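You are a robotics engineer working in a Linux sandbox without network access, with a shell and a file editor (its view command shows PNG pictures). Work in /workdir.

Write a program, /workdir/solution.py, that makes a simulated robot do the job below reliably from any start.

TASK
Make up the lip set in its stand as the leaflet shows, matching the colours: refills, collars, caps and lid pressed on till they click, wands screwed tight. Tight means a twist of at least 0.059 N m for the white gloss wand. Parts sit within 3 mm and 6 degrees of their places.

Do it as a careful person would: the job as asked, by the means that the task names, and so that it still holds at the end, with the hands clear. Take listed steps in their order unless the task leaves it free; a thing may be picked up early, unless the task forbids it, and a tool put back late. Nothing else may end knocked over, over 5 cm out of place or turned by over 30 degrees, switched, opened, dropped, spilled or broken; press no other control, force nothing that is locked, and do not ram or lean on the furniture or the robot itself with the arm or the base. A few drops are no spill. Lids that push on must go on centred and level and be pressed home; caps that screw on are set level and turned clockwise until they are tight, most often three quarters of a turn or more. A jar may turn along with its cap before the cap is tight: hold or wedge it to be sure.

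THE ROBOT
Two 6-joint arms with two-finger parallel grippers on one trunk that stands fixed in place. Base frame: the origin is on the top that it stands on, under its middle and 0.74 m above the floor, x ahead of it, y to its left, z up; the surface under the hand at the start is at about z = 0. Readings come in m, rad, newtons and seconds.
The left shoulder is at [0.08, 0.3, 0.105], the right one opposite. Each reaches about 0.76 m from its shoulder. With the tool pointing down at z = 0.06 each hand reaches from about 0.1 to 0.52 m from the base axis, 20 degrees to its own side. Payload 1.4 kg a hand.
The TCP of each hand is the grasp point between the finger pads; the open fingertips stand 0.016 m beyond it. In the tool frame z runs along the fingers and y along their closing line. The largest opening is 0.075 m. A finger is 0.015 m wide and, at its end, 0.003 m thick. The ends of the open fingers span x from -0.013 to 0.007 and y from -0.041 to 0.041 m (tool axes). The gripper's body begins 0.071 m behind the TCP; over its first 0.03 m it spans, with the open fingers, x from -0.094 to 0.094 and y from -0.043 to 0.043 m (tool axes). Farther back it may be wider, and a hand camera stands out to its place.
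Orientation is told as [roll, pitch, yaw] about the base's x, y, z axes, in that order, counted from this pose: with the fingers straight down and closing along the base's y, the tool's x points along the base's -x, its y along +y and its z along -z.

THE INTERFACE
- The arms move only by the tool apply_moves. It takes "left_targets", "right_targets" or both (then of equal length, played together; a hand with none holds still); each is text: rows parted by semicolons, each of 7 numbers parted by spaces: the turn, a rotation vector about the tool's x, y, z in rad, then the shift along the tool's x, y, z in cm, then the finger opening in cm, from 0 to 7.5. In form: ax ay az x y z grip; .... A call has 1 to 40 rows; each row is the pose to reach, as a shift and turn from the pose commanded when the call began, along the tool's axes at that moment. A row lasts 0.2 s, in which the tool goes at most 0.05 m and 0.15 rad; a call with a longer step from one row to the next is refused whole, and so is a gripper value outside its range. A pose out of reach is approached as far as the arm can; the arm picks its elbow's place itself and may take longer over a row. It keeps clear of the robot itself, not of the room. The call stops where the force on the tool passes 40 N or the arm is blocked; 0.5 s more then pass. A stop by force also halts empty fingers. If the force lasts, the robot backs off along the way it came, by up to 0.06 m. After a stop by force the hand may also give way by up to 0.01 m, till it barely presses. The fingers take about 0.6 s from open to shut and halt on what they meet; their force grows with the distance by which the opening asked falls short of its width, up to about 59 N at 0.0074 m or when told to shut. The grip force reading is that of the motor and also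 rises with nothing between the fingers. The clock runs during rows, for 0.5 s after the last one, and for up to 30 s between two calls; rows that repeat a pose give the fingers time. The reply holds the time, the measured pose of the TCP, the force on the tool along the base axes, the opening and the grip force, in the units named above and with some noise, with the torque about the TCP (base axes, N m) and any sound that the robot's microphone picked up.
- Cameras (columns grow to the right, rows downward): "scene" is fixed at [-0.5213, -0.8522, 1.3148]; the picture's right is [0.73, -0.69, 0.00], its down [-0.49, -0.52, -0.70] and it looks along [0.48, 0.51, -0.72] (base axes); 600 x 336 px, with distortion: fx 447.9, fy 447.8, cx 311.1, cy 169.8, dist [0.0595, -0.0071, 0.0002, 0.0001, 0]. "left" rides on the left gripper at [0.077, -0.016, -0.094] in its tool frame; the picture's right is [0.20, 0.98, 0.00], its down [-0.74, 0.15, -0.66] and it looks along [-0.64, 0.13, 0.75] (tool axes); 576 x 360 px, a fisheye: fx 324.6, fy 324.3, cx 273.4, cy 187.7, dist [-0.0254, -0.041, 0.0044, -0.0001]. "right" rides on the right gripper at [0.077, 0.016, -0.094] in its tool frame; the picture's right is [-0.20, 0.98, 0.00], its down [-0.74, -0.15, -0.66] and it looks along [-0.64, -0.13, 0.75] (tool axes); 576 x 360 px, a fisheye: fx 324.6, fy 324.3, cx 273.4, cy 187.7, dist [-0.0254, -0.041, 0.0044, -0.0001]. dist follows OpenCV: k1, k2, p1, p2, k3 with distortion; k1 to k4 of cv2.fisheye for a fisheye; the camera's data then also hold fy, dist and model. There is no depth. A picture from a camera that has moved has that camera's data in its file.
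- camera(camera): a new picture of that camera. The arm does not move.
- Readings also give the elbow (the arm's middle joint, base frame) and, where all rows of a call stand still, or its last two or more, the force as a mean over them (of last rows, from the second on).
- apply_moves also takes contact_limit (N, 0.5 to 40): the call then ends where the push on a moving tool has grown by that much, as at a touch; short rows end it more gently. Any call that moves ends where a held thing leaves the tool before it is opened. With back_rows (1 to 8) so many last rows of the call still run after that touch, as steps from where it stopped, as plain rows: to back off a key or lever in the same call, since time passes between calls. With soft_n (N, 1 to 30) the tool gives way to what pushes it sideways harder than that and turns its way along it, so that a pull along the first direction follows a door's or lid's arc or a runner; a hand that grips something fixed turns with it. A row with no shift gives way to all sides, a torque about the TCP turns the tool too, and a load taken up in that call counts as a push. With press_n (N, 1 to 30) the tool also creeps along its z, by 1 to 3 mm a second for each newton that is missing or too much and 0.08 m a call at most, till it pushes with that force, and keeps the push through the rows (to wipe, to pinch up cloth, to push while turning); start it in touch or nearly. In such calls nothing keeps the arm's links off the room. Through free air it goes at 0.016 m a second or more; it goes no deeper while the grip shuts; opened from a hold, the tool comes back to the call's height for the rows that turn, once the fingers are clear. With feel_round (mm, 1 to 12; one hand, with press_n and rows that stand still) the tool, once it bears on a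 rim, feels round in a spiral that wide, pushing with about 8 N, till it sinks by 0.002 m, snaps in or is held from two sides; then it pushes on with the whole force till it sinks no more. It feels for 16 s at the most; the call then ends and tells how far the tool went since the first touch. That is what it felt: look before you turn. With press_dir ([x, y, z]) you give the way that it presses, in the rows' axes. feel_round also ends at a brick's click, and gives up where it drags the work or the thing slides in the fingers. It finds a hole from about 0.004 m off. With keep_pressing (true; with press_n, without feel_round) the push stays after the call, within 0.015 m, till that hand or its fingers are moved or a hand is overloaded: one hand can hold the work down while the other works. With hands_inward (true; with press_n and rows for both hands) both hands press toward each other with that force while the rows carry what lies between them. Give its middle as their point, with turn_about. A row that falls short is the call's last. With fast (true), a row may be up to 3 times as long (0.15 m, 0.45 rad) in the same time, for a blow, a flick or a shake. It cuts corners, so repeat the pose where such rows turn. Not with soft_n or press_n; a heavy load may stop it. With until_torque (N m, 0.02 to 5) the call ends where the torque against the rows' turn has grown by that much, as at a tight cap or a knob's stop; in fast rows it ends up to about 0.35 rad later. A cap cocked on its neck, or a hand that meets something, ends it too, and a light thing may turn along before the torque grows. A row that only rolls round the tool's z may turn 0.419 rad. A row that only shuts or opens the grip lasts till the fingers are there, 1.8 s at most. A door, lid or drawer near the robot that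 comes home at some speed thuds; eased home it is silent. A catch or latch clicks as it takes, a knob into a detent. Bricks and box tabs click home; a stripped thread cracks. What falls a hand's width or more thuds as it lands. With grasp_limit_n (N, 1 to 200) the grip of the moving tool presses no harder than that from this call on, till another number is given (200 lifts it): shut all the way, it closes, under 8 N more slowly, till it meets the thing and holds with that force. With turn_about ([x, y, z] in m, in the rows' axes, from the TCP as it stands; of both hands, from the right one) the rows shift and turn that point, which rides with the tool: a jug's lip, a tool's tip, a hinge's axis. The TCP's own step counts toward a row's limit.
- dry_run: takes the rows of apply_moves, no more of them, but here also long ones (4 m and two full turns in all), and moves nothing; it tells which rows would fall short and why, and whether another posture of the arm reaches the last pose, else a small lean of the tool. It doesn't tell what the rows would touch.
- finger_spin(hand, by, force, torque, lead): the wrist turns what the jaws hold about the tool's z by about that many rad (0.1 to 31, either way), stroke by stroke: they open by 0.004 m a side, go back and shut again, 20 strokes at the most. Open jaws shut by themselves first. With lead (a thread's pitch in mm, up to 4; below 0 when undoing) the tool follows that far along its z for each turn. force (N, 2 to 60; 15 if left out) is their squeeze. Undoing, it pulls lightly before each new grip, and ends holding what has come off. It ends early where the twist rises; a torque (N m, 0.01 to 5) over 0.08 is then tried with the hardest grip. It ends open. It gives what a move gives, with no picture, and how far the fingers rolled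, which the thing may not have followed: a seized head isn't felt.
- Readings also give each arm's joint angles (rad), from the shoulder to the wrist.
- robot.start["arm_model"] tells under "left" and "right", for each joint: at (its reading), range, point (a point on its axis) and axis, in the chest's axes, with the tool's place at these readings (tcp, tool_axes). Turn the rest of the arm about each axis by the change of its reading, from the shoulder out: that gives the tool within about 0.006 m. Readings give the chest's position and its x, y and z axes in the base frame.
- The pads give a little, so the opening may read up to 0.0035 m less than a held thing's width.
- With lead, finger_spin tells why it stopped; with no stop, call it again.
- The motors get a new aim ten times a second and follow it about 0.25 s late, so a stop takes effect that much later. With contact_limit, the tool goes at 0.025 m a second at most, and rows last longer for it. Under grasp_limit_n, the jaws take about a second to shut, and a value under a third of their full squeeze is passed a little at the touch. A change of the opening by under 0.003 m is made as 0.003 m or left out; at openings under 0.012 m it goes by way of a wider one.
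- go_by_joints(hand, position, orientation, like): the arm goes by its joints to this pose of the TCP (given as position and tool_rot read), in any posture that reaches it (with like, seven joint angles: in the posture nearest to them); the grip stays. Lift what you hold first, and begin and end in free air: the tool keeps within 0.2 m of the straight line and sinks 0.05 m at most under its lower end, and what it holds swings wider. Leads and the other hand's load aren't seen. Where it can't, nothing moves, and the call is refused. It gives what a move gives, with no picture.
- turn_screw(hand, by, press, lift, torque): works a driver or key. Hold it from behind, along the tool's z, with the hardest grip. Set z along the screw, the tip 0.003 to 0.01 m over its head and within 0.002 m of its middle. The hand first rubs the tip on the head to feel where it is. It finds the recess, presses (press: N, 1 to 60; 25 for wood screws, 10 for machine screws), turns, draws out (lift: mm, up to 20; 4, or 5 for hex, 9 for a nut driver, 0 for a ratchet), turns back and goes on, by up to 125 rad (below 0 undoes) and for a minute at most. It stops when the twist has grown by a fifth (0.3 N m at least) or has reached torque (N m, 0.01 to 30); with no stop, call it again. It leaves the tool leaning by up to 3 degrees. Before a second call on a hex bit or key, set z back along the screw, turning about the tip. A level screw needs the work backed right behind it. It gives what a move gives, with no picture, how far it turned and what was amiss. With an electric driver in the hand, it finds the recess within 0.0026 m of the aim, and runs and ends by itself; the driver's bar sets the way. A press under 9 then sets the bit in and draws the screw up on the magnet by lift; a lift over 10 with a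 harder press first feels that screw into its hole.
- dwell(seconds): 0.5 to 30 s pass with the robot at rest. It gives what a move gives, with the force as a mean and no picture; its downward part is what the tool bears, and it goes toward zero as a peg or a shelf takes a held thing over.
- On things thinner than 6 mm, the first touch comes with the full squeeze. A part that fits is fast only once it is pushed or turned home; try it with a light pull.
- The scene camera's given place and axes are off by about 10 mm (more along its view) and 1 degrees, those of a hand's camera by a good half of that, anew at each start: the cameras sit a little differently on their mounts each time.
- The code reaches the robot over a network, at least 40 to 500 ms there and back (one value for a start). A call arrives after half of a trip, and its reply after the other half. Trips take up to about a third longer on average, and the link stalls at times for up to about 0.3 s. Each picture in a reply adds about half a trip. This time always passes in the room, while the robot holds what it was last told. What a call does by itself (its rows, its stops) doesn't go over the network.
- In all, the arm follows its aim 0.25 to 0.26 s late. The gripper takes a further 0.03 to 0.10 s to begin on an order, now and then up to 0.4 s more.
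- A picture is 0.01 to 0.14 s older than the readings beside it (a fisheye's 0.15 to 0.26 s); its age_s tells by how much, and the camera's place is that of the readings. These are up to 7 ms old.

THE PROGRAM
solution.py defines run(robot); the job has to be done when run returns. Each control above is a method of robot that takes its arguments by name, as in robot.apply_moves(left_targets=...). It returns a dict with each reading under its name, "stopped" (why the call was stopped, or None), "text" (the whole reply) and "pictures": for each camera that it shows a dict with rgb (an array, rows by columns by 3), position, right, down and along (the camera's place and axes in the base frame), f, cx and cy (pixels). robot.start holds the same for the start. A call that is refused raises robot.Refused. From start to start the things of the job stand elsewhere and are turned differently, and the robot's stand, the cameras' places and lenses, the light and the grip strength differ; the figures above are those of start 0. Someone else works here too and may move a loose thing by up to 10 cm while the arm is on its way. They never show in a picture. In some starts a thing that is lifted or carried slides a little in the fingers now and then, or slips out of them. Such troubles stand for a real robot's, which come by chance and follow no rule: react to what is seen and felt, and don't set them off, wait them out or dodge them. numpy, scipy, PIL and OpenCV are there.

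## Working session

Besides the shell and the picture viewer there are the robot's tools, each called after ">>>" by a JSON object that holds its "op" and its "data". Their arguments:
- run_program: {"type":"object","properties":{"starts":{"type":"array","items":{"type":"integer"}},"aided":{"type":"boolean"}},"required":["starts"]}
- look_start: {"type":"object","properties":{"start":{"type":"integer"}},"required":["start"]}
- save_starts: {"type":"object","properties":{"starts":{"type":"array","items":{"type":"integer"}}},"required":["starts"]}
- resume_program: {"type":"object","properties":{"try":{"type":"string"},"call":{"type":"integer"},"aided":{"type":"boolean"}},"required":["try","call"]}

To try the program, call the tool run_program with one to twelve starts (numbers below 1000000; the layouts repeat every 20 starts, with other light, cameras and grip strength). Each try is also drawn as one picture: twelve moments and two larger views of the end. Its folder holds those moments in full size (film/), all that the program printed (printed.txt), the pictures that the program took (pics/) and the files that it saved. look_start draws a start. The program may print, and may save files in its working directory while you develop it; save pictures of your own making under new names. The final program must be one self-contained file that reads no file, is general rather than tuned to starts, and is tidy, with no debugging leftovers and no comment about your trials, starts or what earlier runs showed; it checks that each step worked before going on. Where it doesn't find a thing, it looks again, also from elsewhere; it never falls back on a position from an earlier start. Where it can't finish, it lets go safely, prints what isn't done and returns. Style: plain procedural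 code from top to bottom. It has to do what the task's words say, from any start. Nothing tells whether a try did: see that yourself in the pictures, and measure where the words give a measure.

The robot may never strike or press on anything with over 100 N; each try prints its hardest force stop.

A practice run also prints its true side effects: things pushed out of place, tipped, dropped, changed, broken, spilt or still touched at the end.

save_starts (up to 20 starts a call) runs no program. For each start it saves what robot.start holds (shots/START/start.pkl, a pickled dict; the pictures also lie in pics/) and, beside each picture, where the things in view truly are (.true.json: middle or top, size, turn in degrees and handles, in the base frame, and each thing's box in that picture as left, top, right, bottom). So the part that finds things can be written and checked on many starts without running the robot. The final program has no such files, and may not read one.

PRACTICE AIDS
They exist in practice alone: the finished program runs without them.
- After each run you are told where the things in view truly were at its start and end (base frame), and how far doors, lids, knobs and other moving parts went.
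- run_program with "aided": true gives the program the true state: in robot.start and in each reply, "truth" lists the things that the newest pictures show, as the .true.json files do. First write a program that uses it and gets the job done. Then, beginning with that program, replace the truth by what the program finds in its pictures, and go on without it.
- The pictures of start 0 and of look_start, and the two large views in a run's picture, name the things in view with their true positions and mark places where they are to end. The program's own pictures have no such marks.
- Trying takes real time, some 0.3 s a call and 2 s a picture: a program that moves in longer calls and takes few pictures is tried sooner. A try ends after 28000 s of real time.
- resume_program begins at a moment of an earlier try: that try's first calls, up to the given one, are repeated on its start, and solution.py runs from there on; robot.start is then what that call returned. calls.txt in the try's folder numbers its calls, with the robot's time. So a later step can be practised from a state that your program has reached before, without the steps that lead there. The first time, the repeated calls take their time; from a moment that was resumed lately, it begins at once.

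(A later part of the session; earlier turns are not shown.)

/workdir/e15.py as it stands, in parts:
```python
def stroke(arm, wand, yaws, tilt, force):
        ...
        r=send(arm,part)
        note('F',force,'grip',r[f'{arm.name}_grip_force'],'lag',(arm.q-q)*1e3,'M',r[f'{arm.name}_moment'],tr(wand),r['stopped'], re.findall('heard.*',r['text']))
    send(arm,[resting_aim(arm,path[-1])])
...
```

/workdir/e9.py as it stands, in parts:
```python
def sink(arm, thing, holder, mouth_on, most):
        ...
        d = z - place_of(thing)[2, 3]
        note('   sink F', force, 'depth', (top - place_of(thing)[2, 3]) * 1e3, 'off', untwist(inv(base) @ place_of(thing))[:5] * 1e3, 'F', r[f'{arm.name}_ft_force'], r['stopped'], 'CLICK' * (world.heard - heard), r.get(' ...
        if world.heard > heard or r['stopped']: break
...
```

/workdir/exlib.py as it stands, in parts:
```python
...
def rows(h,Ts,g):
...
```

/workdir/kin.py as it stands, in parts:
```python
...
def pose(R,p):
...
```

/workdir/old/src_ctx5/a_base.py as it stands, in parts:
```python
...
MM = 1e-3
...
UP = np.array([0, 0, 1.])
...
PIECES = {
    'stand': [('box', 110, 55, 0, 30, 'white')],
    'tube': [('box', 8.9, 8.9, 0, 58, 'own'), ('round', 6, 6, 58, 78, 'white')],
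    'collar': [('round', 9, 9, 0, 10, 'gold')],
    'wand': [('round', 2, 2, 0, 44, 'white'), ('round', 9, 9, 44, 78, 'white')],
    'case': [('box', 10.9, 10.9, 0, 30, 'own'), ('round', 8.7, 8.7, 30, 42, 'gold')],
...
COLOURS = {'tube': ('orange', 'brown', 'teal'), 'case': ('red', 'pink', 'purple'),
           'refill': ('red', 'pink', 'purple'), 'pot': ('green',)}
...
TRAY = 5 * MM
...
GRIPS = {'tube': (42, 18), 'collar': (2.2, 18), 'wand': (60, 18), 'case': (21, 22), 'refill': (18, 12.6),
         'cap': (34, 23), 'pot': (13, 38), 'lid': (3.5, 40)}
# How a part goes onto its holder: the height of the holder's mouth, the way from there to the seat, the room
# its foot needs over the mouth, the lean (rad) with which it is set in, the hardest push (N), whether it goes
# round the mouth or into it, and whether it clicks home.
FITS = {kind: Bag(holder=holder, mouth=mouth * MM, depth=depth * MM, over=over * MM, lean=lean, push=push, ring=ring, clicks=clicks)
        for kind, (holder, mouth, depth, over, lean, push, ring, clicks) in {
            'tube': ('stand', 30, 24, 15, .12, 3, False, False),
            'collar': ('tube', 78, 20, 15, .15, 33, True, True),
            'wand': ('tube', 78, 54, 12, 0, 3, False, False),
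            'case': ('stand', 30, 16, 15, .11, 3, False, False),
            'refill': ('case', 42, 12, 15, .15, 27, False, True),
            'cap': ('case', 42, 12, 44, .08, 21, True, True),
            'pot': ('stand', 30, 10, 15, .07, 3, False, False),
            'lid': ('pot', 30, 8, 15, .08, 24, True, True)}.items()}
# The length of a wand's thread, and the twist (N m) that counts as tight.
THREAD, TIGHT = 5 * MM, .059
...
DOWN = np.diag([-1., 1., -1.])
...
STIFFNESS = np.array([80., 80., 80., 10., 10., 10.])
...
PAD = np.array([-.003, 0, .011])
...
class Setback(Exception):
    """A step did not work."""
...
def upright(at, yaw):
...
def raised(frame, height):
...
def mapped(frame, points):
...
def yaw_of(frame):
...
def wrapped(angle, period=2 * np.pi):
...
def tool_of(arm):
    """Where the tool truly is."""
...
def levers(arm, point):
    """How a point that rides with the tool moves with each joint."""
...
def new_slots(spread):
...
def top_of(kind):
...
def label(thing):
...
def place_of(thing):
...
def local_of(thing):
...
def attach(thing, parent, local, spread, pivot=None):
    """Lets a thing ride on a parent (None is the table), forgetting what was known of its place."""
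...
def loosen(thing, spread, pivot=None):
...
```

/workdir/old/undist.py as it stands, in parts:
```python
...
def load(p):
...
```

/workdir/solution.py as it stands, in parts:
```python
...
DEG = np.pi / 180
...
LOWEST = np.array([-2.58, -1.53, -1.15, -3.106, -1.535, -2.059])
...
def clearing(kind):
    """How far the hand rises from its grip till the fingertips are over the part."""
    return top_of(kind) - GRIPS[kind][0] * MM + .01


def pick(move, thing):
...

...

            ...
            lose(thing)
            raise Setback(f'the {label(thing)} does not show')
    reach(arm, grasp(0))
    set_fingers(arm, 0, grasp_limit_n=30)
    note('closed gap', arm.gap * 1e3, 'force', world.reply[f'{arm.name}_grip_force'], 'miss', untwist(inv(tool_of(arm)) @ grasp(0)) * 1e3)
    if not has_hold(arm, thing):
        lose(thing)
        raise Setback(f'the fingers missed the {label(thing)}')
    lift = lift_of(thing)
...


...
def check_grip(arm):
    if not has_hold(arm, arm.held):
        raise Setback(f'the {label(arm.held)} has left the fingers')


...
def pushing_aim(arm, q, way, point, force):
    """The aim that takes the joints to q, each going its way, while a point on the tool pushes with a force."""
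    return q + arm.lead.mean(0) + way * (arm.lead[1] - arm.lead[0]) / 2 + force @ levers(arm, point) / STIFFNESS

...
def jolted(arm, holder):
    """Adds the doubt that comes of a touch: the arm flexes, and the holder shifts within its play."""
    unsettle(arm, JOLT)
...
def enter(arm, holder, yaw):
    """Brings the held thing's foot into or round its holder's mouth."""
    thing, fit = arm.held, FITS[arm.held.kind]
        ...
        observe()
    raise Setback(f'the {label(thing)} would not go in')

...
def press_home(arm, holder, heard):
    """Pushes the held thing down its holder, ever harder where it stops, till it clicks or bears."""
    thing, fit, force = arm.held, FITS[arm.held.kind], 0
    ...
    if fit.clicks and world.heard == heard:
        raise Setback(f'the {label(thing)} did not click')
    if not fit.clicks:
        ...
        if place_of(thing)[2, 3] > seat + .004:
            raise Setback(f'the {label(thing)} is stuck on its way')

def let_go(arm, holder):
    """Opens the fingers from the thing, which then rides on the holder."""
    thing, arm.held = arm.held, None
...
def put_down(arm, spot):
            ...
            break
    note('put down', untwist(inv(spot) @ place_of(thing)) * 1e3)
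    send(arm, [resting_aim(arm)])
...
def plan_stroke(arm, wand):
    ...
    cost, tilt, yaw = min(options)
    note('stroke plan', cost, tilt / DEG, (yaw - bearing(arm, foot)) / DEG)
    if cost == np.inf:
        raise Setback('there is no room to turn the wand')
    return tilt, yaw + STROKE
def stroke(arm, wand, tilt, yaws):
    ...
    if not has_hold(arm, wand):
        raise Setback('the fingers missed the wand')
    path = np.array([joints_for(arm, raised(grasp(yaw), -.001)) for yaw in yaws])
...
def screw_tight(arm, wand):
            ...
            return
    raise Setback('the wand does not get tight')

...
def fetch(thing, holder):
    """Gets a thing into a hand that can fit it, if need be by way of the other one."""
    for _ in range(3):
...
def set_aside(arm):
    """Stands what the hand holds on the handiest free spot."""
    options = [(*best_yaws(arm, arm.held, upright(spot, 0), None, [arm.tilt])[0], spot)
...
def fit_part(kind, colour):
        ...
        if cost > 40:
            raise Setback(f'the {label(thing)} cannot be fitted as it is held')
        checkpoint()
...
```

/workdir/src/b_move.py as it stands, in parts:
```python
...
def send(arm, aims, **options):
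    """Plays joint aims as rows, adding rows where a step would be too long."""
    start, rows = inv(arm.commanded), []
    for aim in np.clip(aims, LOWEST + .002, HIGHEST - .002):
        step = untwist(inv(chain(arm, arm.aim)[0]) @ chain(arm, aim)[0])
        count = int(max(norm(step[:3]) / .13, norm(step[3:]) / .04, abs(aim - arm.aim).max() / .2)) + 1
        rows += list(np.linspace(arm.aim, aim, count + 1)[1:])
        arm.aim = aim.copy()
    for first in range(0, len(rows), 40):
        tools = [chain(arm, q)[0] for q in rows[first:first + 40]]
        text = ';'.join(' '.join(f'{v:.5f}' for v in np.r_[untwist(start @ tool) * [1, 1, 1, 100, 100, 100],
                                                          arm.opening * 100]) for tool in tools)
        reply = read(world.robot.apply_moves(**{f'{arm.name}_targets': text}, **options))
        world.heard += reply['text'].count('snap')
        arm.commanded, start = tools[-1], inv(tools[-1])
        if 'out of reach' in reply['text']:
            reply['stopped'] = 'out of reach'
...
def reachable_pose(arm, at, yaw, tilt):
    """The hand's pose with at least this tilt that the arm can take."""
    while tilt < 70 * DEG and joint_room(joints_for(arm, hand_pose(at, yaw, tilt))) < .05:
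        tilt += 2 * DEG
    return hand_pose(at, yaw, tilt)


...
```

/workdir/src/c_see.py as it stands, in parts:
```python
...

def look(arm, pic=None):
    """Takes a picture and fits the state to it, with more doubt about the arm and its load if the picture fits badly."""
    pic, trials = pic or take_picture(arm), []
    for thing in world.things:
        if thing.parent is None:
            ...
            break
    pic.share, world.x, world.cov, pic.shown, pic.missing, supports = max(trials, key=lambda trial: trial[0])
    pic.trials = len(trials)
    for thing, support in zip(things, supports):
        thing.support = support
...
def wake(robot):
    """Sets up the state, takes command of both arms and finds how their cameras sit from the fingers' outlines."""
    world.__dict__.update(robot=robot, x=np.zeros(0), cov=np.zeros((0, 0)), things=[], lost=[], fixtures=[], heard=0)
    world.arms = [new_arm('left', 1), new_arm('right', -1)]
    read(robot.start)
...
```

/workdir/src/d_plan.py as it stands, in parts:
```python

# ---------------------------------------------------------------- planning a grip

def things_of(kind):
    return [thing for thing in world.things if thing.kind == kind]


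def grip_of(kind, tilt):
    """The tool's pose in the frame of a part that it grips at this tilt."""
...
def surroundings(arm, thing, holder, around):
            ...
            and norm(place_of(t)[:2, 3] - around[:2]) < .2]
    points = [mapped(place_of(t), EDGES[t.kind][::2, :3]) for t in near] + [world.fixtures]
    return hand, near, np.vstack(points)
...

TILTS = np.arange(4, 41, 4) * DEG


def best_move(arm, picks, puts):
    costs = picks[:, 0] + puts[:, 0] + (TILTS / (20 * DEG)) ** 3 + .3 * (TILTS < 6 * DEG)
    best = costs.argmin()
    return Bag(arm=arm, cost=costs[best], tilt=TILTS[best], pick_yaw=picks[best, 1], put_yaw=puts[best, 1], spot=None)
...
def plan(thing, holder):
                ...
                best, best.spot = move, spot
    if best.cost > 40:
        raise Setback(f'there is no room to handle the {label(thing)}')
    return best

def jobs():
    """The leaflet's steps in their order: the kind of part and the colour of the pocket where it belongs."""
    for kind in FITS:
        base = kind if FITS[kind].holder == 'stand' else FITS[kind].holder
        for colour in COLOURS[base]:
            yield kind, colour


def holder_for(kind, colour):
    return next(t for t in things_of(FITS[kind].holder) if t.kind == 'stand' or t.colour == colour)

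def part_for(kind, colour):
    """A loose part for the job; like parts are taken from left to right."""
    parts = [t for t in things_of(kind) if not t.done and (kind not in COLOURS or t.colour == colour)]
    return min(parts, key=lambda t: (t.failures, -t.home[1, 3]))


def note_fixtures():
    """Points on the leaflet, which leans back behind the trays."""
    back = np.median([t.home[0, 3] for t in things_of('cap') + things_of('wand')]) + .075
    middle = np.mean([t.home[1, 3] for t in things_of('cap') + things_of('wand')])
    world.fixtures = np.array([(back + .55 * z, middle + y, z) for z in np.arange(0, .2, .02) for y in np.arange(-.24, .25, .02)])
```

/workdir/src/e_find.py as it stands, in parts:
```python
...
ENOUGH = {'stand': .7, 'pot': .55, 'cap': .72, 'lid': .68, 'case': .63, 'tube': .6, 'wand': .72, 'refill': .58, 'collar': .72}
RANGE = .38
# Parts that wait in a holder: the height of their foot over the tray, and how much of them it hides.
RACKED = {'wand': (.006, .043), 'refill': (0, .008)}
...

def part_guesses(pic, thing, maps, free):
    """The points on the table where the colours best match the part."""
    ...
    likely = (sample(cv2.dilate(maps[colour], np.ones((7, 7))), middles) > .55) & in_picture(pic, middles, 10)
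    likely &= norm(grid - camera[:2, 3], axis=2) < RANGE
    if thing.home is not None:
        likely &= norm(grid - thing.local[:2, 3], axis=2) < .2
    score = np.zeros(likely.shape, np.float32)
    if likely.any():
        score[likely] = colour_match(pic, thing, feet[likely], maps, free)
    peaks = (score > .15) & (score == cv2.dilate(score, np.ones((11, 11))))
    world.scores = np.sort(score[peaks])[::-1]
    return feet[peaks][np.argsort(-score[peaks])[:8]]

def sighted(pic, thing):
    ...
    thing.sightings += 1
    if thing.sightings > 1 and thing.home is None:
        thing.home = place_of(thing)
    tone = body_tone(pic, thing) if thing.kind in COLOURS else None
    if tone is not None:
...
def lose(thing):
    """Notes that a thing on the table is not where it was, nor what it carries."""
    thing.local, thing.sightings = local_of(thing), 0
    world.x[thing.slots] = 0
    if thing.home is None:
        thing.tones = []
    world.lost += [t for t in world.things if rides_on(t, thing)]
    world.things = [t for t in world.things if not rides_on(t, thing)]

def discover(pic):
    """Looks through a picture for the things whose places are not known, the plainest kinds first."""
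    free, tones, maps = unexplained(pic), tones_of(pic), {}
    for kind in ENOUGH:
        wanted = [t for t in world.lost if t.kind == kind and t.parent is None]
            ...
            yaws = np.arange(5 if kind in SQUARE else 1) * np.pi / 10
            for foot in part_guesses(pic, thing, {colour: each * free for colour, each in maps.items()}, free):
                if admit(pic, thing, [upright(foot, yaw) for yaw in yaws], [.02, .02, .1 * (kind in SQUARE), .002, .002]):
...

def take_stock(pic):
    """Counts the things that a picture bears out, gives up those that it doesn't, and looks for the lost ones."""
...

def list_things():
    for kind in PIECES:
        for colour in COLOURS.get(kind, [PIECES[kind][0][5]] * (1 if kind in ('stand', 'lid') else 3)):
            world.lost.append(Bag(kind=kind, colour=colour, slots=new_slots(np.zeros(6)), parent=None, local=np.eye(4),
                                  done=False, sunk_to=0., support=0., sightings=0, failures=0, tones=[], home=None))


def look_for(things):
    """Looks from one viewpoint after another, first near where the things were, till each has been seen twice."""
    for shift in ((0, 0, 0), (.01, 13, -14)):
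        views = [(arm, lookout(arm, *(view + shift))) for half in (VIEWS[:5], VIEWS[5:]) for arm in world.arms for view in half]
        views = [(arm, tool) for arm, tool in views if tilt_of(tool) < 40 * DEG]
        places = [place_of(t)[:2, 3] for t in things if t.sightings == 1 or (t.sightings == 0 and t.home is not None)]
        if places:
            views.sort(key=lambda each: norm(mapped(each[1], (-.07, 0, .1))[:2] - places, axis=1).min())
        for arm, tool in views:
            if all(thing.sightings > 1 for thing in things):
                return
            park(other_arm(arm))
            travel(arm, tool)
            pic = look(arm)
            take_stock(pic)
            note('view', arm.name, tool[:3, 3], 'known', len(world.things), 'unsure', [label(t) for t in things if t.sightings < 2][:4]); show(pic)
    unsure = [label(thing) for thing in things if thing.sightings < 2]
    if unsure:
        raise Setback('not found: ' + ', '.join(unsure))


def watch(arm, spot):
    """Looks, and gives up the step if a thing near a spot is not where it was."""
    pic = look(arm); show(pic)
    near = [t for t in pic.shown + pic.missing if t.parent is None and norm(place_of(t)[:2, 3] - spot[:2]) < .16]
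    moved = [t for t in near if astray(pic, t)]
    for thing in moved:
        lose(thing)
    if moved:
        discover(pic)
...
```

```bash
cd /workdir; python - <<'E'
def edit(p,pairs):
    s=open(p).read()
    for a,b in pairs:
        assert s.count(a)==1,(p,a,s.count(a)); s=s.replace(a,b)
    open(p,'w').write(s)

edit('src/b_move.py',[
("""    start, rows = inv(arm.commanded), []
    for aim in np.clip(aims, LOWEST + .002, HIGHEST - .002):
        step = untwist(inv(chain(arm, arm.aim)[0]) @ chain(arm, aim)[0])
        count = int(max(norm(step[:3]) / .13, norm(step[3:]) / .04, abs(aim - arm.aim).max() / .2)) + 1
        rows += list(np.linspace(arm.aim, aim, count + 1)[1:])
        arm.aim = aim.copy()
    for first in range(0, len(rows), 40):
        tools = [chain(arm, q)[0] for q in rows[first:first + 40]]
        text = ';'.join(' '.join(f'{v:.5f}' for v in np.r_[untwist(start @ tool) * [1, 1, 1, 100, 100, 100],
                                                          arm.opening * 100]) for tool in tools)
        reply = read(world.robot.apply_moves(**{f'{arm.name}_targets': text}, **options))
        world.heard += reply['text'].count('snap')
        arm.commanded, start = tools[-1], inv(tools[-1])
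""","""    rows = [arm.aim]
    for aim in np.clip(aims, LOWEST + .002, HIGHEST - .002):
        step = untwist(inv(chain(arm, rows[-1])[0]) @ chain(arm, aim)[0])
        count = int(max(norm(step[:3]) / .13, norm(step[3:]) / .04, abs(aim - rows[-1]).max() / .2)) + 1
        rows += list(np.linspace(rows[-1], aim, count + 1)[1:])
    for first in range(1, len(rows), 40):
        batch = rows[first:first + 40]
        steps = [untwist(inv(arm.commanded) @ chain(arm, q)[0]) for q in batch]
        text = ';'.join(' '.join(f'{v:.5f}' for v in (*step[:3], *100 * step[3:], 100 * arm.opening)) for step in steps)
        reply = read(world.robot.apply_moves(**{f'{arm.name}_targets': text}, **options))
        world.heard += reply['text'].count('snap')
        arm.commanded, arm.aim = chain(arm, batch[-1])[0], batch[-1]
"""),
("""    \"\"\"The hand's pose with at least this tilt that the arm can take.\"\"\"
    while tilt < 70 * DEG and joint_room(joints_for(arm, hand_pose(at, yaw, tilt))) < .05:
        tilt += 2 * DEG
    return hand_pose(at, yaw, tilt)
""","""    \"\"\"The hand's pose, its fingers leaning outward from the shoulder as far as the joints need.\"\"\"
    swing, options = bearing(arm, at), []
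    for lean in np.arange(0, 50, 2) * DEG:
        tool = pose(at, about(2, swing) @ about(1, -lean) @ hand_pose(at, yaw - swing, tilt)[:3, :3])
        options.append((joint_room(joints_for(arm, tool)), tool))
        if options[-1][0] > .05:
            break
    return max(options, key=lambda option: option[0])[1]
"""),
])
E
cat > t27.py <<'E'
from off import *
world.__dict__.update(pickle.load(open('runs/026_start10/state0623.pkl','rb')))
def old(arm,at,yaw,tilt):
    while tilt<70*DEG and joint_room(joints_for(arm,hand_pose(at,yaw,tilt)))<.05: tilt+=2*DEG
    return hand_pose(at,yaw,tilt)
new=reachable_pose
for held in (None,Bag(kind='wand')):
  for shift in ((0,0,0),(.01,13,-14)):
    arm=world.arms[0]; arm.held=held; out=[]
    for v in VIEWS:
        reachable_pose=old; a=lookout(arm,*(v+shift)); reachable_pose=new; b=lookout(arm,*(v+shift))
        out.append('%d/%d/%.2f'%(tilt_of(a)/DEG,np.arccos(-b[2,2])/DEG+.5,body_room(arm,b)))
    print(out)
E
python t27.py
```

```text
['6/6/0.16', '3/4/0.11', '3/4/0.07', '4/4/0.11', '3/4/0.11', '6/8/0.02', '1/4/0.11', '3/4/0.11', '4/4/0.11', '1/4/0.16']
['5/6/0.17', '2/4/0.13', '3/4/0.08', '3/4/0.12', '2/4/0.12', '5/6/0.04', '2/4/0.12', '2/4/0.12', '3/4/0.13', '0/4/0.17']
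['16/16/0.16', '13/16/0.11', '14/18/0.07', '16/16/0.11', '13/16/0.11', '18/22/0.02', '4/14/0.11', '13/16/0.11', '16/16/0.11', '4/14/0.16']
['15/16/0.17', '9/14/0.13', '14/16/0.08', '15/16/0.12', '9/14/0.12', '18/20/0.04', '7/14/0.12', '9/14/0.12', '15/16/0.13', '1/14/0.17']
```

```bash
cd /workdir; cat > ed.py <<'E'
def edit(p,pairs):
    s=open(p).read()
    for a,b in pairs:
        assert s.count(a)==1,(p,a,s.count(a)); s=s.replace(a,b)
    open(p,'w').write(s)
E
python - <<'E'
from ed import edit
edit('src/c_see.py',[
("""    pic.share, world.x, world.cov, pic.shown, pic.missing, supports = max(trials, key=lambda trial: trial[0])
    pic.trials = len(trials)
""","""    _, world.x, world.cov, pic.shown, pic.missing, supports = max(trials, key=lambda trial: trial[0])
    pic.trials, pic.share = len(trials), max(trial[0] for trial in trials)  # dev
"""),
("""def look(arm, pic=None):
    \"\"\"Takes a picture and fits the state to it, with more doubt about the arm and its load if the picture fits badly.\"\"\"
    pic, trials = pic or take_picture(arm), []
""","""def look(arm):
    \"\"\"Takes a picture and fits the state to it, with more doubt about the arm and its load if it fits badly.\"\"\"
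    pic, trials = take_picture(arm), []
"""),
("""    \"\"\"Sets up the state, takes command of both arms and finds how their cameras sit from the fingers' outlines.\"\"\"
    world.__dict__.update(robot=robot, x=np.zeros(0), cov=np.zeros((0, 0)), things=[], lost=[], fixtures=[], heard=0)
""","""    \"\"\"Sets up the state and finds how the cameras sit on the hands from the fingers' outlines.\"\"\"
    vars(world).update(robot=robot, x=np.zeros(0), cov=np.zeros((0, 0)), things=[], lost=[], back=np.inf, heard=0)
"""),
])
edit('src/d_plan.py',[
("""

def note_fixtures():
    \"\"\"Points on the leaflet, which leans back behind the trays.\"\"\"
    back = np.median([t.home[0, 3] for t in things_of('cap') + things_of('wand')]) + .075
    middle = np.mean([t.home[1, 3] for t in things_of('cap') + things_of('wand')])
    world.fixtures = np.array([(back + .55 * z, middle + y, z) for z in np.arange(0, .2, .02) for y in np.arange(-.24, .25, .02)])
""",""),
("+ [world.fixtures]","+ [world.leaflet]"),
])
edit('src/e_find.py',[
("def part_guesses(pic, thing, maps, free):","def part_guesses(pic, thing, maps, free, roam):"),
("""    \"\"\"The points on the table where the colours best match the part.\"\"\"""","""    \"\"\"The points on the table, within roam of where the part was, at which the colours match it best.\"\"\""""),
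("""    likely &= norm(grid - camera[:2, 3], axis=2) < RANGE
    if thing.home is not None:
        likely &= norm(grid - thing.local[:2, 3], axis=2) < .2
""","""    likely &= (norm(grid - camera[:2, 3], axis=2) < RANGE) & (grid[..., 0] < world.back)
    if thing.home is not None:
        likely &= norm(grid - thing.local[:2, 3], axis=2) < roam
"""),
("peaks = (score > .15)","peaks = (score > .25)"),
("    world.scores = np.sort(score[peaks])[::-1]\n",""),
("""    if thing.sightings > 1 and thing.home is None:
        thing.home = place_of(thing)
""",""),
("""    thing.local, thing.sightings = local_of(thing), 0
    world.x[thing.slots] = 0
    if thing.home is None:
        thing.tones = []
""","""    thing.local, thing.sightings, thing.tones = local_of(thing), 0, []
    world.x[thing.slots] = 0
"""),
("def discover(pic):","def discover(pic, roam=ROAM):"),
("for colour, each in maps.items()}, free):","for colour, each in maps.items()}, free, roam):"),
("RANGE = .38\n","# How far from the camera things are sought, and how far from its last place a lost one is sought first.\nRANGE, ROAM = .38, .2\n"),
("def take_stock(pic):","def take_stock(pic, roam):"),
("""    discover(pic)
    for kind in COLOURS:
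        sort_colours(kind)
""","""    discover(pic, roam)
    for kind in COLOURS:
        sort_colours(kind)
    # The leaflet stands just behind the row of caps and wands; what seems to be beyond that is printed on it.
    row = [place_of(t)[0, 3] for t in things_of('cap') + things_of('wand') if t.home is None]
    if len(row) > 2:
        world.back = np.median(row) + .065
    for thing in [t for t in world.things if t.home is None and place_of(t)[0, 3] > world.back]:
        lose(thing)
"""),
("""def list_things():
    for kind in PIECES:
        for colour in COLOURS.get(kind, [PIECES[kind][0][5]] * (1 if kind in ('stand', 'lid') else 3)):
            world.lost.append(Bag(kind=kind, colour=colour, slots=new_slots(np.zeros(6)), parent=None, local=np.eye(4),
                                  done=False, sunk_to=0., support=0., sightings=0, failures=0, tones=[], home=None))


def look_for(things):
    \"\"\"Looks from one viewpoint after another, first near where the things were, till each has been seen twice.\"\"\"
    for shift in ((0, 0, 0), (.01, 13, -14)):
        views = [(arm, lookout(arm, *(view + shift))) for half in (VIEWS[:5], VIEWS[5:]) for arm in world.arms for view in half]
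        views = [(arm, tool) for arm, tool in views if tilt_of(tool) < 40 * DEG]
        places = [place_of(t)[:2, 3] for t in things if t.sightings == 1 or (t.sightings == 0 and t.home is not None)]
        if places:
            views.sort(key=lambda each: norm(mapped(each[1], (-.07, 0, .1))[:2] - places, axis=1).min())
        for arm, tool in views:
            if all(thing.sightings > 1 for thing in things):
                return
            park(other_arm(arm))
            travel(arm, tool)
            pic = look(arm)
            take_stock(pic)
            note('view', arm.name, tool[:3, 3], 'known', len(world.things), 'unsure', [label(t) for t in things if t.sightings < 2][:4]); show(pic)
    unsure = [label(thing) for thing in things if thing.sightings < 2]
    if unsure:
        raise Setback('not found: ' + ', '.join(unsure))
""","""def unsure():
    return [thing for thing in world.things + world.lost if thing.sightings < 2]


def look_around():
    \"\"\"Looks from one viewpoint after another, first near where things were, till every thing has been seen twice.\"\"\"
    for shift, roam in (((0, 0, 0), ROAM), ((.01, 13, -14), np.inf)):
        views = [(arm, lookout(arm, *view)) for half in np.split(VIEWS + shift, 2) for arm in world.arms for view in half]
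        places = [place_of(t)[:2, 3] for t in unsure() if t.sightings or t.home is not None]
        if places:
            views.sort(key=lambda each: norm(mapped(each[1], (-.07, 0, .1))[:2] - places, axis=1).min())
        for arm, tool in views:
            if not unsure():
                return
            park(other_arm(arm))
            travel(arm, tool)
            take_stock(look(arm), roam)
            note('view', arm.name, tool[:3, 3], 'known', len(world.things), 'unsure', [label(t) for t in unsure()][:4])  # dev
    if unsure():
        raise Setback('not found: ' + ', '.join(map(label, unsure())))


def list_things():
    for kind in PIECES:
        for colour in COLOURS.get(kind, [PIECES[kind][0][5]] * (1 if kind in ('stand', 'lid') else 3)):
            world.lost.append(Bag(kind=kind, colour=colour, slots=new_slots(np.zeros(6)), parent=None, local=np.eye(4),
                                  home=None, sunk_to=0., support=0., sightings=0, alarms=0, failures=0,
                                  tones=[], twists=[]))


def note_homes():
    \"\"\"Notes where the things stood at first, and points on the leaflet that leans back behind them.\"\"\"
    for thing in world.things:
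        thing.home = place_of(thing)
    middle = np.mean([t.home[1, 3] for t in things_of('cap') + things_of('wand')])
    world.leaflet = np.array([(world.back + .01 + .55 * z, middle + y, z)
                              for z in np.arange(0, .2, .02) for y in np.arange(-.24, .25, .02)])
"""),
("""    pic = look(arm); show(pic)
    near = [t for t in pic.shown + pic.missing if t.parent is None and norm(place_of(t)[:2, 3] - spot[:2]) < .16]
    moved = [t for t in near if astray(pic, t)]
    for thing in moved:
        lose(thing)
""","""    pic = look(arm)
    near = [t for t in pic.shown + pic.missing if t.parent is None and norm(place_of(t)[:2, 3] - spot[:2]) < .16]
    moved = [t for t in near if (t.kind == 'stand' or t.alarms < 3) and astray(pic, t)]
    for thing in moved:
        thing.alarms += 1
        lose(thing)
"""),
])
E
cat > src/f_work.py <<'E'


# ---------------------------------------------------------------- picking up and putting down

def clearing(kind):
    """How far the hand rises from its grip till the fingertips are over the part."""
    return top_of(kind) - GRIPS[kind][0] * MM + .01


def rise(arm, height):
    tool = tool_of(arm)
    glide(arm, reachable_pose(arm, tool[:3, 3] + height * UP, yaw_of(tool), tilt_of(tool)), .008)


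def close_in(arm, thing, yaw, tilt):
    """Brings the open fingers round a thing, looking at it on the way."""
    def grasp(height):
        return raised(square_to(place_of(thing), yaw, thing.kind) @ grip_of(thing.kind, tilt), height)

    park(other_arm(arm))
    arm.opening = open_width(thing.kind)
    approach(arm, lambda: grasp(clearing(thing.kind)))
    for height, within in ((clearing(thing.kind), 3 * MM), (.003, 2 * MM)):
        reach(arm, grasp(height), within, .012)
        pic = watch(arm, place_of(thing)[:3, 3])
        note('pick h', height * 1e3, 'miss', untwist(inv(tool_of(arm)) @ grasp(height)) * 1e3, 'sup', float(thing.support))  # dev
        if thing.parent is None and not among(thing, pic.shown):
            lose(thing)
            raise Setback(f'the {label(thing)} does not show')
    reach(arm, grasp(0))


def pick(arm, thing, yaw, tilt):
    """Grips a thing, which centres it and squares it between the fingers, and lifts it."""
    close_in(arm, thing, yaw, tilt)
    set_fingers(arm, 0, grasp_limit_n=30)
    note('closed gap', arm.gap * 1e3, 'force', world.reply[f'{arm.name}_grip_force'])  # dev
    if not has_hold(arm, thing):
        lose(thing)
        raise Setback(f'the fingers missed the {label(thing)}')
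    lift, local = lift_of(thing), inv(tool_of(arm)) @ place_of(thing)
    squared = pose(local[:3, 3] * [1, 0, 1], about(1, np.arctan2(-local[0, 2], -local[2, 2])) @ DOWN)
    attach(thing, arm, squared, [.008, .012, .008, .0006, .0003, .0007], pose(PAD))
    arm.held, arm.tilt, arm.regrip, thing.sunk_to = thing, tilt, False, 0.
    glide(arm, raised(tool_of(arm), lift), .006)
    check_grip(arm)


def has_hold(arm, thing):
    return abs(arm.gap / MM + .8 - GRIPS[thing.kind][1]) < 2


def check_grip(arm):
    if not has_hold(arm, arm.held):
        raise Setback(f'the {label(arm.held)} has left the fingers')


def look_at_load(arm, spot):
    """Checks the grip and looks at the held thing, which may have slid on its way."""
    check_grip(arm)
    loosen(arm.held, [.004, .03, .004, .001, .0001, .002], pose(PAD))
    watch(arm, spot)


def holding_pose(thing, place):
    return place @ inv(local_of(thing))


def pushing_aim(arm, q, way, point, force):
    """The aim that takes the joints to q, each going its way, while a point on the tool pushes with a force."""
    return q + arm.lead.mean(0) + way * (arm.lead[1] - arm.lead[0]) / 2 + force @ levers(arm, point) / STIFFNESS


def bear_down(arm, place, force, drive=1., rows=2):
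    """Steers the held thing to a place while pushing it down with a force."""
    q, lower = (joints_for(arm, holding_pose(arm.held, raised(place, height))) for height in (0, -.002))
    way = drive * np.clip((lower - arm.q) / .005, -1, 1)
    return send(arm, np.linspace(arm.aim, pushing_aim(arm, q, way, place[:3, 3], -force * UP), rows + 1)[1:])


def put_down(arm, spot):
    """Stands the held thing on a free spot; a wand goes back into its rack."""
    thing = arm.held
    depth = RACKED['wand'][1] * (thing.kind == 'wand')
    park(other_arm(arm))
    approach(arm, lambda: holding_pose(thing, raised(spot, depth + .012)))
    look_at_load(arm, spot[:3, 3])
    reach(arm, holding_pose(thing, raised(spot, depth + .003)), 1.5 * MM, .006)
    for _ in range(8 + int(depth / .002)):
        height = place_of(thing)[2, 3] - spot[2, 3]
        bear_down(arm, raised(spot, height - .003), 0)
        if height - .0007 < place_of(thing)[2, 3] - spot[2, 3] < .002:
            break
    note('put down', untwist(inv(spot) @ place_of(thing)) * 1e3)  # dev
    if place_of(thing)[2, 3] > spot[2, 3] + .007:
        raise Setback(f'the {label(thing)} does not come down')
    send(arm, [resting_aim(arm)])
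    set_fingers(arm, open_width(thing.kind))
    place = upright((*place_of(thing)[:2, 3], spot[2, 3]), yaw_of(place_of(thing)))
    attach(thing, None, place, [0, 0, .03, .002, .002, .0003])
    arm.held, thing.sunk_to = None, depth
    unsettle(arm, JOLT)
    rise(arm, clearing(thing.kind))
    watch(arm, spot[:3, 3])


def set_aside(arm):
    """Stands what the hand holds on the handiest free spot."""
    thing = arm.held
    spots = sorted(free_spots(), key=lambda spot: norm(spot[:2] - thing.home[:2, 3]))[:6]
    options = [(*best_yaws(arm, thing, upright(spot, 0), None, [arm.tilt])[0], spot)
               for spot in ([thing.home[:3, 3]] if thing.kind == 'wand' else spots)]
    cost, yaw, spot = min(options, key=lambda option: option[0], default=(np.inf, 0, None))
    if cost > TOO_COSTLY:
        raise Setback(f'there is no room to put down the {label(thing)}')
    put_down(arm, upright(spot, yaw))


def mislay(thing):
    """Notes that a part has left the fingers or its holder and has to be looked for on the table."""
    attach(thing, None, upright((*place_of(thing)[:2, 3], TRAY), 0), np.zeros(6))
    lose(thing)


# ---------------------------------------------------------------- setting in

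JOLT = np.array([3, 6, 6, 6, 4, 3]) * 1e-3
# Where to set a part down on the mouth, try after try: so many mm further back and to the side.
LANDINGS = ((0, 0), (.7, 0), (1, 1.2), (1, -1.2), (-1, 0), (2.5, 0), (1.5, 2.4), (1.5, -2.4))


def aim_at(arm, spot):
    """Turns the wrist till the held thing's foot will land on a spot when the shoulder alone lowers it."""
    for _ in range(3):
        foot = place_of(arm.held)[:3, 3]
        lever = levers(arm, foot)
        landing = np.eye(3)[:2] - np.outer(lever[:2, 1] / lever[2, 1], UP)
        miss = landing @ (spot - foot)
        if norm(miss) < .7 * MM:
            break
        change = np.zeros(6)
        change[3:5] = np.linalg.solve(landing @ lever[:, 3:5], miss)
        change *= abs(change) > .002
        goal = arm.q + change
        follow(arm, [goal - .014 * (change != 0)] * 2 + [goal])


def slip_in(arm, mouth, low, length):
    """Sets the leaning thing down on the mouth, slides it by a length or till its low edge catches, and rights it."""
    thing = arm.held
    fit, foot = FITS[thing.kind], place_of(thing)[:3, 3]
    rel = lambda: untwist(inv(mouth) @ place_of(thing)) * 1e3  # dev
    lever = levers(arm, foot)
    sweep = (-low if fit.ring else low) * (fit.lean > 0)
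    shoulder, sliding = np.eye(6)[1], np.zeros(6)
    sliding[[1, 3, 4]] = np.linalg.solve(lever[:, [1, 3, 4]], sweep)
    down = arm.q + shoulder * (mouth[2, 3] - foot[2] - .001) / lever[2, 1]
    aims = [pushing_aim(arm, q, shoulder, foot, 0 * UP) for q in np.linspace(arm.q, down, 4)]
    aims += [pushing_aim(arm, down, shoulder, foot, -force * UP) for force in (.6, 1.2, 2, 2)]
    way = np.where(shoulder, 1, np.clip(.6 * sliding, -1, 1))
    aims += [pushing_aim(arm, down + length * k * sliding, way, foot, 1.8 * k * sweep - 2 * UP)
             for k in np.linspace(0, 1, 8)]
    send(arm, aims + aims[-1:])
    note('   slid', rel(), world.reply[f'{arm.name}_ft_force'])  # dev
    caught, shares = pose(place_of(thing)[:3, 3], mouth[:3, :3]), np.linspace(0, 1, 7)[1:]
    path = [joints_for(arm, holding_pose(thing, raised(leaning(caught, low, fit.lean * (1 - k)), -.003 * k)))
            for k in shares]
    way = np.clip((path[-1] - arm.q) / .01, -1, 1)
    aims = [pushing_aim(arm, q, way, foot, 1.5 * (1 - k * k) * sweep - 1.5 * UP) for q, k in zip(path, shares)]
    send(arm, aims + aims[-1:] + [resting_aim(arm, path[-1])])
    note('   righted', rel(), world.reply[f'{arm.name}_ft_force'])  # dev


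def jolted(arm, holder):
    """Adds the doubt that comes of a touch: the arm flexes, and the holder shifts within its play."""
    unsettle(arm, JOLT)
    if holder.kind != 'stand':
        loosen(holder, [.02, .02, .02, .0003, .0003, 0])
        holder = holder.parent
    loosen(holder, [0, 0, .003, .0004, .0004, 0])
    if arm.held:
        loosen(arm.held, [.003, .02, .003, .0004, .0001, .0006], pose(PAD))


def enter(arm, holder, yaw):
    """Brings the held thing's foot into or round its holder's mouth."""
    thing, fit = arm.held, FITS[arm.held.kind]

    def mouth():
        return square_to(place_of(holder) @ mouth_on(holder, thing), yaw, thing.kind)

    def observe():
        check_grip(arm)
        watch(arm, mouth()[:3, 3])

    rel = lambda: untwist(inv(mouth()) @ place_of(thing)) * 1e3  # dev
    before = local_of(thing)  # dev
    loosen(thing, [.004, .03, .004, .001, .0001, .002], pose(PAD))
    approach(arm, lambda: holding_pose(thing, raised(mouth(), fit.over)))
    look_at_load(arm, mouth()[:3, 3])
    note('over', rel(), 'in hand', untwist(inv(before) @ local_of(thing)) * 1e3, 'sup', float(thing.support), float(holder.support))  # dev
    reach(arm, holding_pose(thing, raised(mouth(), fit.over)), 2.5 * MM)
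    low = low_side(arm, mouth(), thing.kind)
    for back, across in np.array(LANDINGS) * MM + (fit.back, 0):
        aside = back * (low if fit.ring else -low) + across * np.cross(UP, low)
        lever = levers(arm, mouth()[:3, 3])[:, 1]
        hover = pose(aside + lever * .005 / lever[2]) @ leaning(mouth(), low, fit.lean)
        reach(arm, holding_pose(thing, hover), 2 * MM, .008)
        observe()
        aim_at(arm, mouth()[:3, 3] + aside)
        note('  hover', rel(), 'sup', float(thing.support), float(holder.support), versus(thing, holder))  # dev
        slip_in(arm, mouth(), low, back + .0055)
        jolted(arm, holder)
        observe()
        note('   seen', rel(), float(thing.support), float(holder.support), versus(thing, holder))  # dev
        depth = mouth()[2, 3] - place_of(thing)[2, 3]
        if depth > .003:
            note('ENTERED', label(thing), LANDINGS.index((round((back - fit.back) / MM, 1), round(across / MM, 1))))  # dev
            return
        glide(arm, holding_pose(thing, upright(place_of(thing)[:3, 3] + (depth + .007) * UP, yaw_of(mouth()))), .004)
        jolted(arm, holder)
        observe()
    raise Setback(f'the {label(thing)} would not go in')


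def seat_of(holder, thing):
    """Where a push brings the thing, in its holder's frame: a wand to the top of the thread, all else home."""
    return raised(mouth_on(holder, thing), THREAD * (thing.kind == 'wand') - FITS[thing.kind].depth)


def over_seat(thing, holder):
    return (place_of(thing) - place_of(holder) @ seat_of(holder, thing))[2, 3]


def press_home(arm, holder, heard):
    """Pushes the held thing down its holder, ever harder where it stops, till it clicks or bears."""
    thing, fit, force = arm.held, FITS[arm.held.kind], 0
    stand = things_of('stand')[0]
    pocket = place_of(stand) @ mouth_on(stand, thing if holder is stand else holder)
    axis = upright((*pocket[:2, 3], 0), yaw_of(place_of(thing)))
    for _ in range(40):
        height = place_of(thing)[2, 3]
        reply = bear_down(arm, raised(axis, height - .004), force)
        note('   sink F', force, 'short', over_seat(thing, holder) * 1e3, 'off', untwist(inv(axis) @ place_of(thing))[:5] * 1e3, 'F', reply[f'{arm.name}_ft_force'], reply['stopped'], 'SNAP' * (world.heard - heard))  # dev
        if reply['stopped'] or (fit.clicks and world.heard > heard):
            break
        if height - place_of(thing)[2, 3] < .001:
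            if force >= (fit.push if fit.clicks or over_seat(thing, holder) < .002 else 9):
                break
            force += 3
    bear_down(arm, raised(axis, place_of(thing)[2, 3]), 0, .3, 3 + force // 4)
    note('   eased', over_seat(thing, holder) * 1e3, world.reply[f'{arm.name}_ft_force'])  # dev
    check_grip(arm)
    if fit.clicks and world.heard == heard:
        raise Setback(f'the {label(thing)} did not click')
    if not fit.clicks:
        jolted(arm, holder)
        look(arm)
        note('  pressed', over_seat(thing, holder) * 1e3, float(thing.support), versus(thing, holder))  # dev
        if over_seat(thing, holder) > .004:
            raise Setback(f'the {label(thing)} is stuck on its way')


def let_go(arm, holder):
    """Opens the fingers from the thing, which then rides on the holder."""
    thing = arm.held
    turn = yaw_of(place_of(thing)) - yaw_of(place_of(holder))
    set_fingers(arm, open_width(thing.kind))
    play = [.02, .02, .02, .0005, .0005, .0015] if holder.kind == 'stand' else [.01, .01, 0, .0002, .0002, .0015]
    attach(thing, holder, square_to(seat_of(holder, thing), turn, thing.kind), play)
    arm.held = None
    jolted(arm, holder)


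def check_fitted(arm, thing):
    """Lifts the open hand off a fitted part and makes sure that the part has stayed on its holder."""
    for _ in range(3):
        rise(arm, clearing(thing.kind))
        if not among(thing, look(arm).missing):
            note('left', thing.kind, untwist(inv(seat_of(thing.parent, thing)) @ local_of(thing)) * 1e3, float(thing.support), versus(thing, thing.parent))  # dev
            return
    mislay(thing)
    raise Setback(f'the {label(thing)} has not stayed in its place')


# ---------------------------------------------------------------- screwing

STROKE = np.linspace(50, -50, 19) * DEG


def plan_stroke(wand):
    """The arm, the tilt and the yaws with which a wand is best turned."""
    foot, options = place_of(wand)[:3, 3], []
    for arm in world.arms:
        scene = surroundings(arm, wand, wand.parent, foot)
        for tilt, yaw in product(TILTS[2:], bearing(arm, foot) + np.arange(-45, 46, 15) * DEG):
            tools = [upright(foot, yaw + turn) @ grip_of('wand', tilt) for turn in STROKE[::6]]
            cost = sum(pose_cost(arm, [tool, tool], tool[:3, 3], *scene) for tool in tools)
            options.append((cost + tilt_cost(tilt), arm, tilt, yaw))
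    cost, arm, tilt, yaw = min(options, key=lambda option: option[0])
    note('stroke plan', arm.name, cost, tilt / DEG, (yaw - bearing(arm, foot)) / DEG)  # dev
    if cost == np.inf:
        raise Setback('there is no room to turn the wand')
    return arm, tilt, yaw + STROKE


def stroke(arm, wand, tilt, yaws):
    """Turns the open hand back, grips the wand and turns it clockwise. Notes the twists halfway and at the end."""
    def grasp(yaw):
        return upright(place_of(wand)[:3, 3], yaw) @ grip_of('wand', tilt)

    turn = wrapped(yaw_of(tool_of(arm)) - yaws[0])
    follow(arm, [joints_for(arm, grasp(yaws[0] + rest)) for rest in np.linspace(turn, 0, 2 + int(abs(turn) / .125))])
    watch(arm, place_of(wand)[:3, 3])
    reach(arm, grasp(yaws[0]))
    set_fingers(arm, 0, grasp_limit_n=20)
    if not has_hold(arm, wand):
        raise Setback('the fingers missed the wand')
    path = np.array([joints_for(arm, raised(grasp(yaw), -.001)) for yaw in yaws])
    ways = np.clip(np.gradient(path, axis=0) / .002, -1, 1)
    aims = [pushing_aim(arm, q, way, grasp(0)[:3, 3], -1.5 * UP) for q, way in zip(path, ways)]
    wand.twists.append([send(arm, half)[f'{arm.name}_moment'][2] for half in (aims[:10], aims[10:])])
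    note('  stroke', np.array(wand.twists[-1]), 'lag', (arm.q - path[-1]) * 1e3, 'short', over_seat(wand, wand.parent) * 1e3, float(wand.support), versus(wand, wand.parent))  # dev
    send(arm, [resting_aim(arm, path[-1])])
    set_fingers(arm, .03)
    jolted(arm, wand.parent)
    wand.local = raised(wand.local, -np.clip(over_seat(wand, wand.parent) + THREAD, 0, .0007))
    loosen(wand, [0, 0, 0, 0, 0, .0007])


def screw_tight(colour):
    """Turns a tube's wand till it resists a whole stroke by well over the twist that counts as tight."""
    wand = fitted('wand', colour)
    arm, tilt, yaws = plan_stroke(wand)
    close_in(arm, wand, yaws[0], tilt)
    for _ in range(14):
        stroke(arm, wand, tilt, yaws)
        if min(wand.twists[-1]) > np.median(wand.twists[:5]) + 1.7 * TIGHT:
            rise(arm, clearing('wand'))
            note('tight', len(wand.twists), float(np.median(wand.twists[:5])), min(wand.twists[-1]))  # dev
            return
    raise Setback('the wand does not get tight')


# ---------------------------------------------------------------- the job

def fetch(thing, holder):
    """Gets a thing into a hand that can fit it, if need be by way of the other one."""
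    for _ in range(3):
        move = plan(thing, holder)
        note('====', label(thing), label(holder), move.arm.name, 'tilt', move.tilt / DEG, 'cost', move.cost, 'spot', move.spot)  # dev
        pick(move.arm, thing, move.pick_yaw, move.tilt)
        if move.spot is None:
            return move.arm
        put_down(move.arm, upright(move.spot, move.put_yaw))
    raise Setback(f'there is no room to handle the {label(thing)}')


def fit_part(kind, colour):
    """Fits the part of a kind that belongs at the pocket of a colour. One that fails is set down and taken anew."""
    if fitted(kind, colour):
        return
    for arm in world.arms:
        if arm.held and arm.regrip:
            set_aside(arm)
    holder = holder_for(kind, colour)
    arm = next((arm for arm in world.arms if arm.held), None) or fetch(part_for(kind, colour), holder)
    thing, heard = arm.held, world.heard
    park(other_arm(arm))
    cost, yaw = best_yaws(arm, thing, place_of(holder) @ mouth_on(holder, thing), holder, [arm.tilt])[0]
    try:
        if cost > TOO_COSTLY:
            raise Setback(f'the {label(thing)} cannot be fitted as it is held')
        checkpoint()  # dev
        enter(arm, holder, yaw)
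        press_home(arm, holder, heard)
    except Setback:
        if not unsure():
            thing.failures += 1
            arm.regrip = kind != 'wand' or cost > TOO_COSTLY
        raise
    let_go(arm, holder)
    check_fitted(arm, thing)


def back_off():
    """Lifts both hands clear of the things, and notes what has left them."""
    for arm in world.arms:
        if arm.held and not has_hold(arm, arm.held):
            mislay(arm.held)
            arm.held = None
        if not arm.held and arm.opening == 0:
            set_fingers(arm, min(.075, max(arm.gap, .018) + .014))
        if tool_of(arm)[2, 3] < cruise(arm) - .01:
            rise(arm, cruise(arm) - tool_of(arm)[2, 3])
        if arm.adrift:
            take_command(arm)


def clear_hands():
    """Sets down what the hands hold and takes them out of the way."""
    for arm in world.arms:
        if arm.held:
            set_aside(arm)
        park(arm)


def persist(name, step, *arguments, tries=8, seek=True):
    """Tries a step till it works, each time first finding the things that have gone astray. Tells whether it did."""
    for _ in range(tries):
        try:
            back_off()
            if seek:
                look_around()
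            step(*arguments)
            checkpoint()  # dev
            return True
        except (Setback, world.robot.Refused) as trouble:
            print(f'{name}: {trouble}')
            note('SETBACK', trouble); checkpoint()  # dev
    return False


def steps():
    """The leaflet's steps in their order: a name, a function and its arguments."""
    yield 'finding the parts', note_homes
    for kind, fit in FITS.items():
        for colour in COLOURS[kind if fit.holder == 'stand' else fit.holder]:
            yield f'{kind} at the {colour} pocket', fit_part, kind, colour
            if kind == 'wand':
                yield f'screwing the wand at the {colour} pocket', screw_tight, colour


def run(robot):
    wake(robot)
    list_things()
    to_do = list(steps())
    while to_do and persist(*to_do[0]):
        del to_do[0]
    persist('clearing the hands', clear_hands, tries=3, seek=False)
    print('Not done: ' + '; '.join(step[0] for step in to_do) if to_do else 'The lip set is made up.')
E
python - <<'E'
from ed import edit
edit('src/a_base.py',[
("""# How a part goes onto its holder: the height of the holder's mouth, the way from there to the seat, the room
# its foot needs over the mouth, the lean (rad) with which it is set in, the hardest push (N), whether it goes
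# round the mouth or into it, and whether it clicks home.
FITS = {kind: Bag(holder=holder, mouth=mouth * MM, depth=depth * MM, over=over * MM, lean=lean, push=push, ring=ring, clicks=clicks)
        for kind, (holder, mouth, depth, over, lean, push, ring, clicks) in {
            'tube': ('stand', 30, 24, 15, .12, 3, False, False),
            'collar': ('tube', 78, 20, 15, .15, 33, True, True),
            'wand': ('tube', 78, 54, 12, 0, 3, False, False),
            'case': ('stand', 30, 16, 15, .11, 3, False, False),
            'refill': ('case', 42, 12, 15, .15, 27, False, True),
            'cap': ('case', 42, 12, 44, .08, 21, True, True),
            'pot': ('stand', 30, 10, 15, .07, 3, False, False),
            'lid': ('pot', 30, 8, 15, .08, 24, True, True)}.items()}
""","""# How a part goes onto its holder, in the leaflet's order: the height of the holder's mouth, the way from there to
# the seat, the room that its foot needs over the mouth, how far back from the middle and with what lean (rad) it is
# set down, the hardest push (N), whether it goes round the mouth or into it, and whether it clicks home.
FITS = {kind: Bag(holder=holder, mouth=mouth * MM, depth=depth * MM, over=over * MM, back=back * MM,
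                  lean=lean, push=push, ring=ring, clicks=clicks)
        for kind, holder, mouth, depth, over, back, lean, push, ring, clicks in (
            ('tube', 'stand', 30, 24, 15, 2.7, .12, 3, False, False),
            ('collar', 'tube', 78, 20, 15, 1.5, .15, 33, True, True),
            ('wand', 'tube', 78, 54, 12, 0, 0, 3, False, False),
            ('case', 'stand', 30, 16, 15, 2.7, .11, 3, False, False),
            ('refill', 'case', 42, 12, 15, 1.5, .15, 27, False, True),
            ('cap', 'case', 42, 12, 44, 1.5, .08, 21, True, True),
            ('pot', 'stand', 30, 10, 15, 2.5, .07, 3, False, False),
            ('lid', 'pot', 30, 8, 15, 1.5, .08, 24, True, True))}
""")])
edit('src/d_plan.py',[
("""TILTS = np.arange(4, 41, 4) * DEG


def best_move(arm, picks, puts):
    costs = picks[:, 0] + puts[:, 0] + (TILTS / (20 * DEG)) ** 3 + .3 * (TILTS < 6 * DEG)
""","""def tilt_cost(tilt):
    return (tilt / (20 * DEG)) ** 3 + .3 * (tilt < 6 * DEG)


def best_move(arm, picks, puts):
    costs = picks[:, 0] + puts[:, 0] + tilt_cost(TILTS)
"""),
("""planning a grip

""","""planning a grip

TILTS = np.arange(4, 41, 4) * DEG
TOO_COSTLY = 40


"""),
("if best.cost > 40:","if best.cost > TOO_COSTLY:"),
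("""def jobs():
    \"\"\"The leaflet's steps in their order: the kind of part and the colour of the pocket where it belongs.\"\"\"
    for kind in FITS:
        base = kind if FITS[kind].holder == 'stand' else FITS[kind].holder
        for colour in COLOURS[base]:
            yield kind, colour


""",""),
("""def part_for(kind, colour):
    \"\"\"A loose part for the job; like parts are taken from left to right.\"\"\"
    parts = [t for t in things_of(kind) if not t.done and (kind not in COLOURS or t.colour == colour)]
    return min(parts, key=lambda t: (t.failures, -t.home[1, 3]))
""","""def parts_on(parent, kind, colour):
    return [t for t in things_of(kind) if t.parent is parent and (kind not in COLOURS or t.colour == colour)]


def fitted(kind, colour):
    \"\"\"The part of a kind that sits at the pocket of a colour, if there is one.\"\"\"
    return next(iter(parts_on(holder_for(kind, colour), kind, colour)), None)


def part_for(kind, colour):
    \"\"\"A loose part for the pocket of a colour; like parts are taken from left to right.\"\"\"
    return min(parts_on(None, kind, colour), key=lambda t: (t.failures, -t.home[1, 3]))
"""),
])
E
```

```text
(no output)
```

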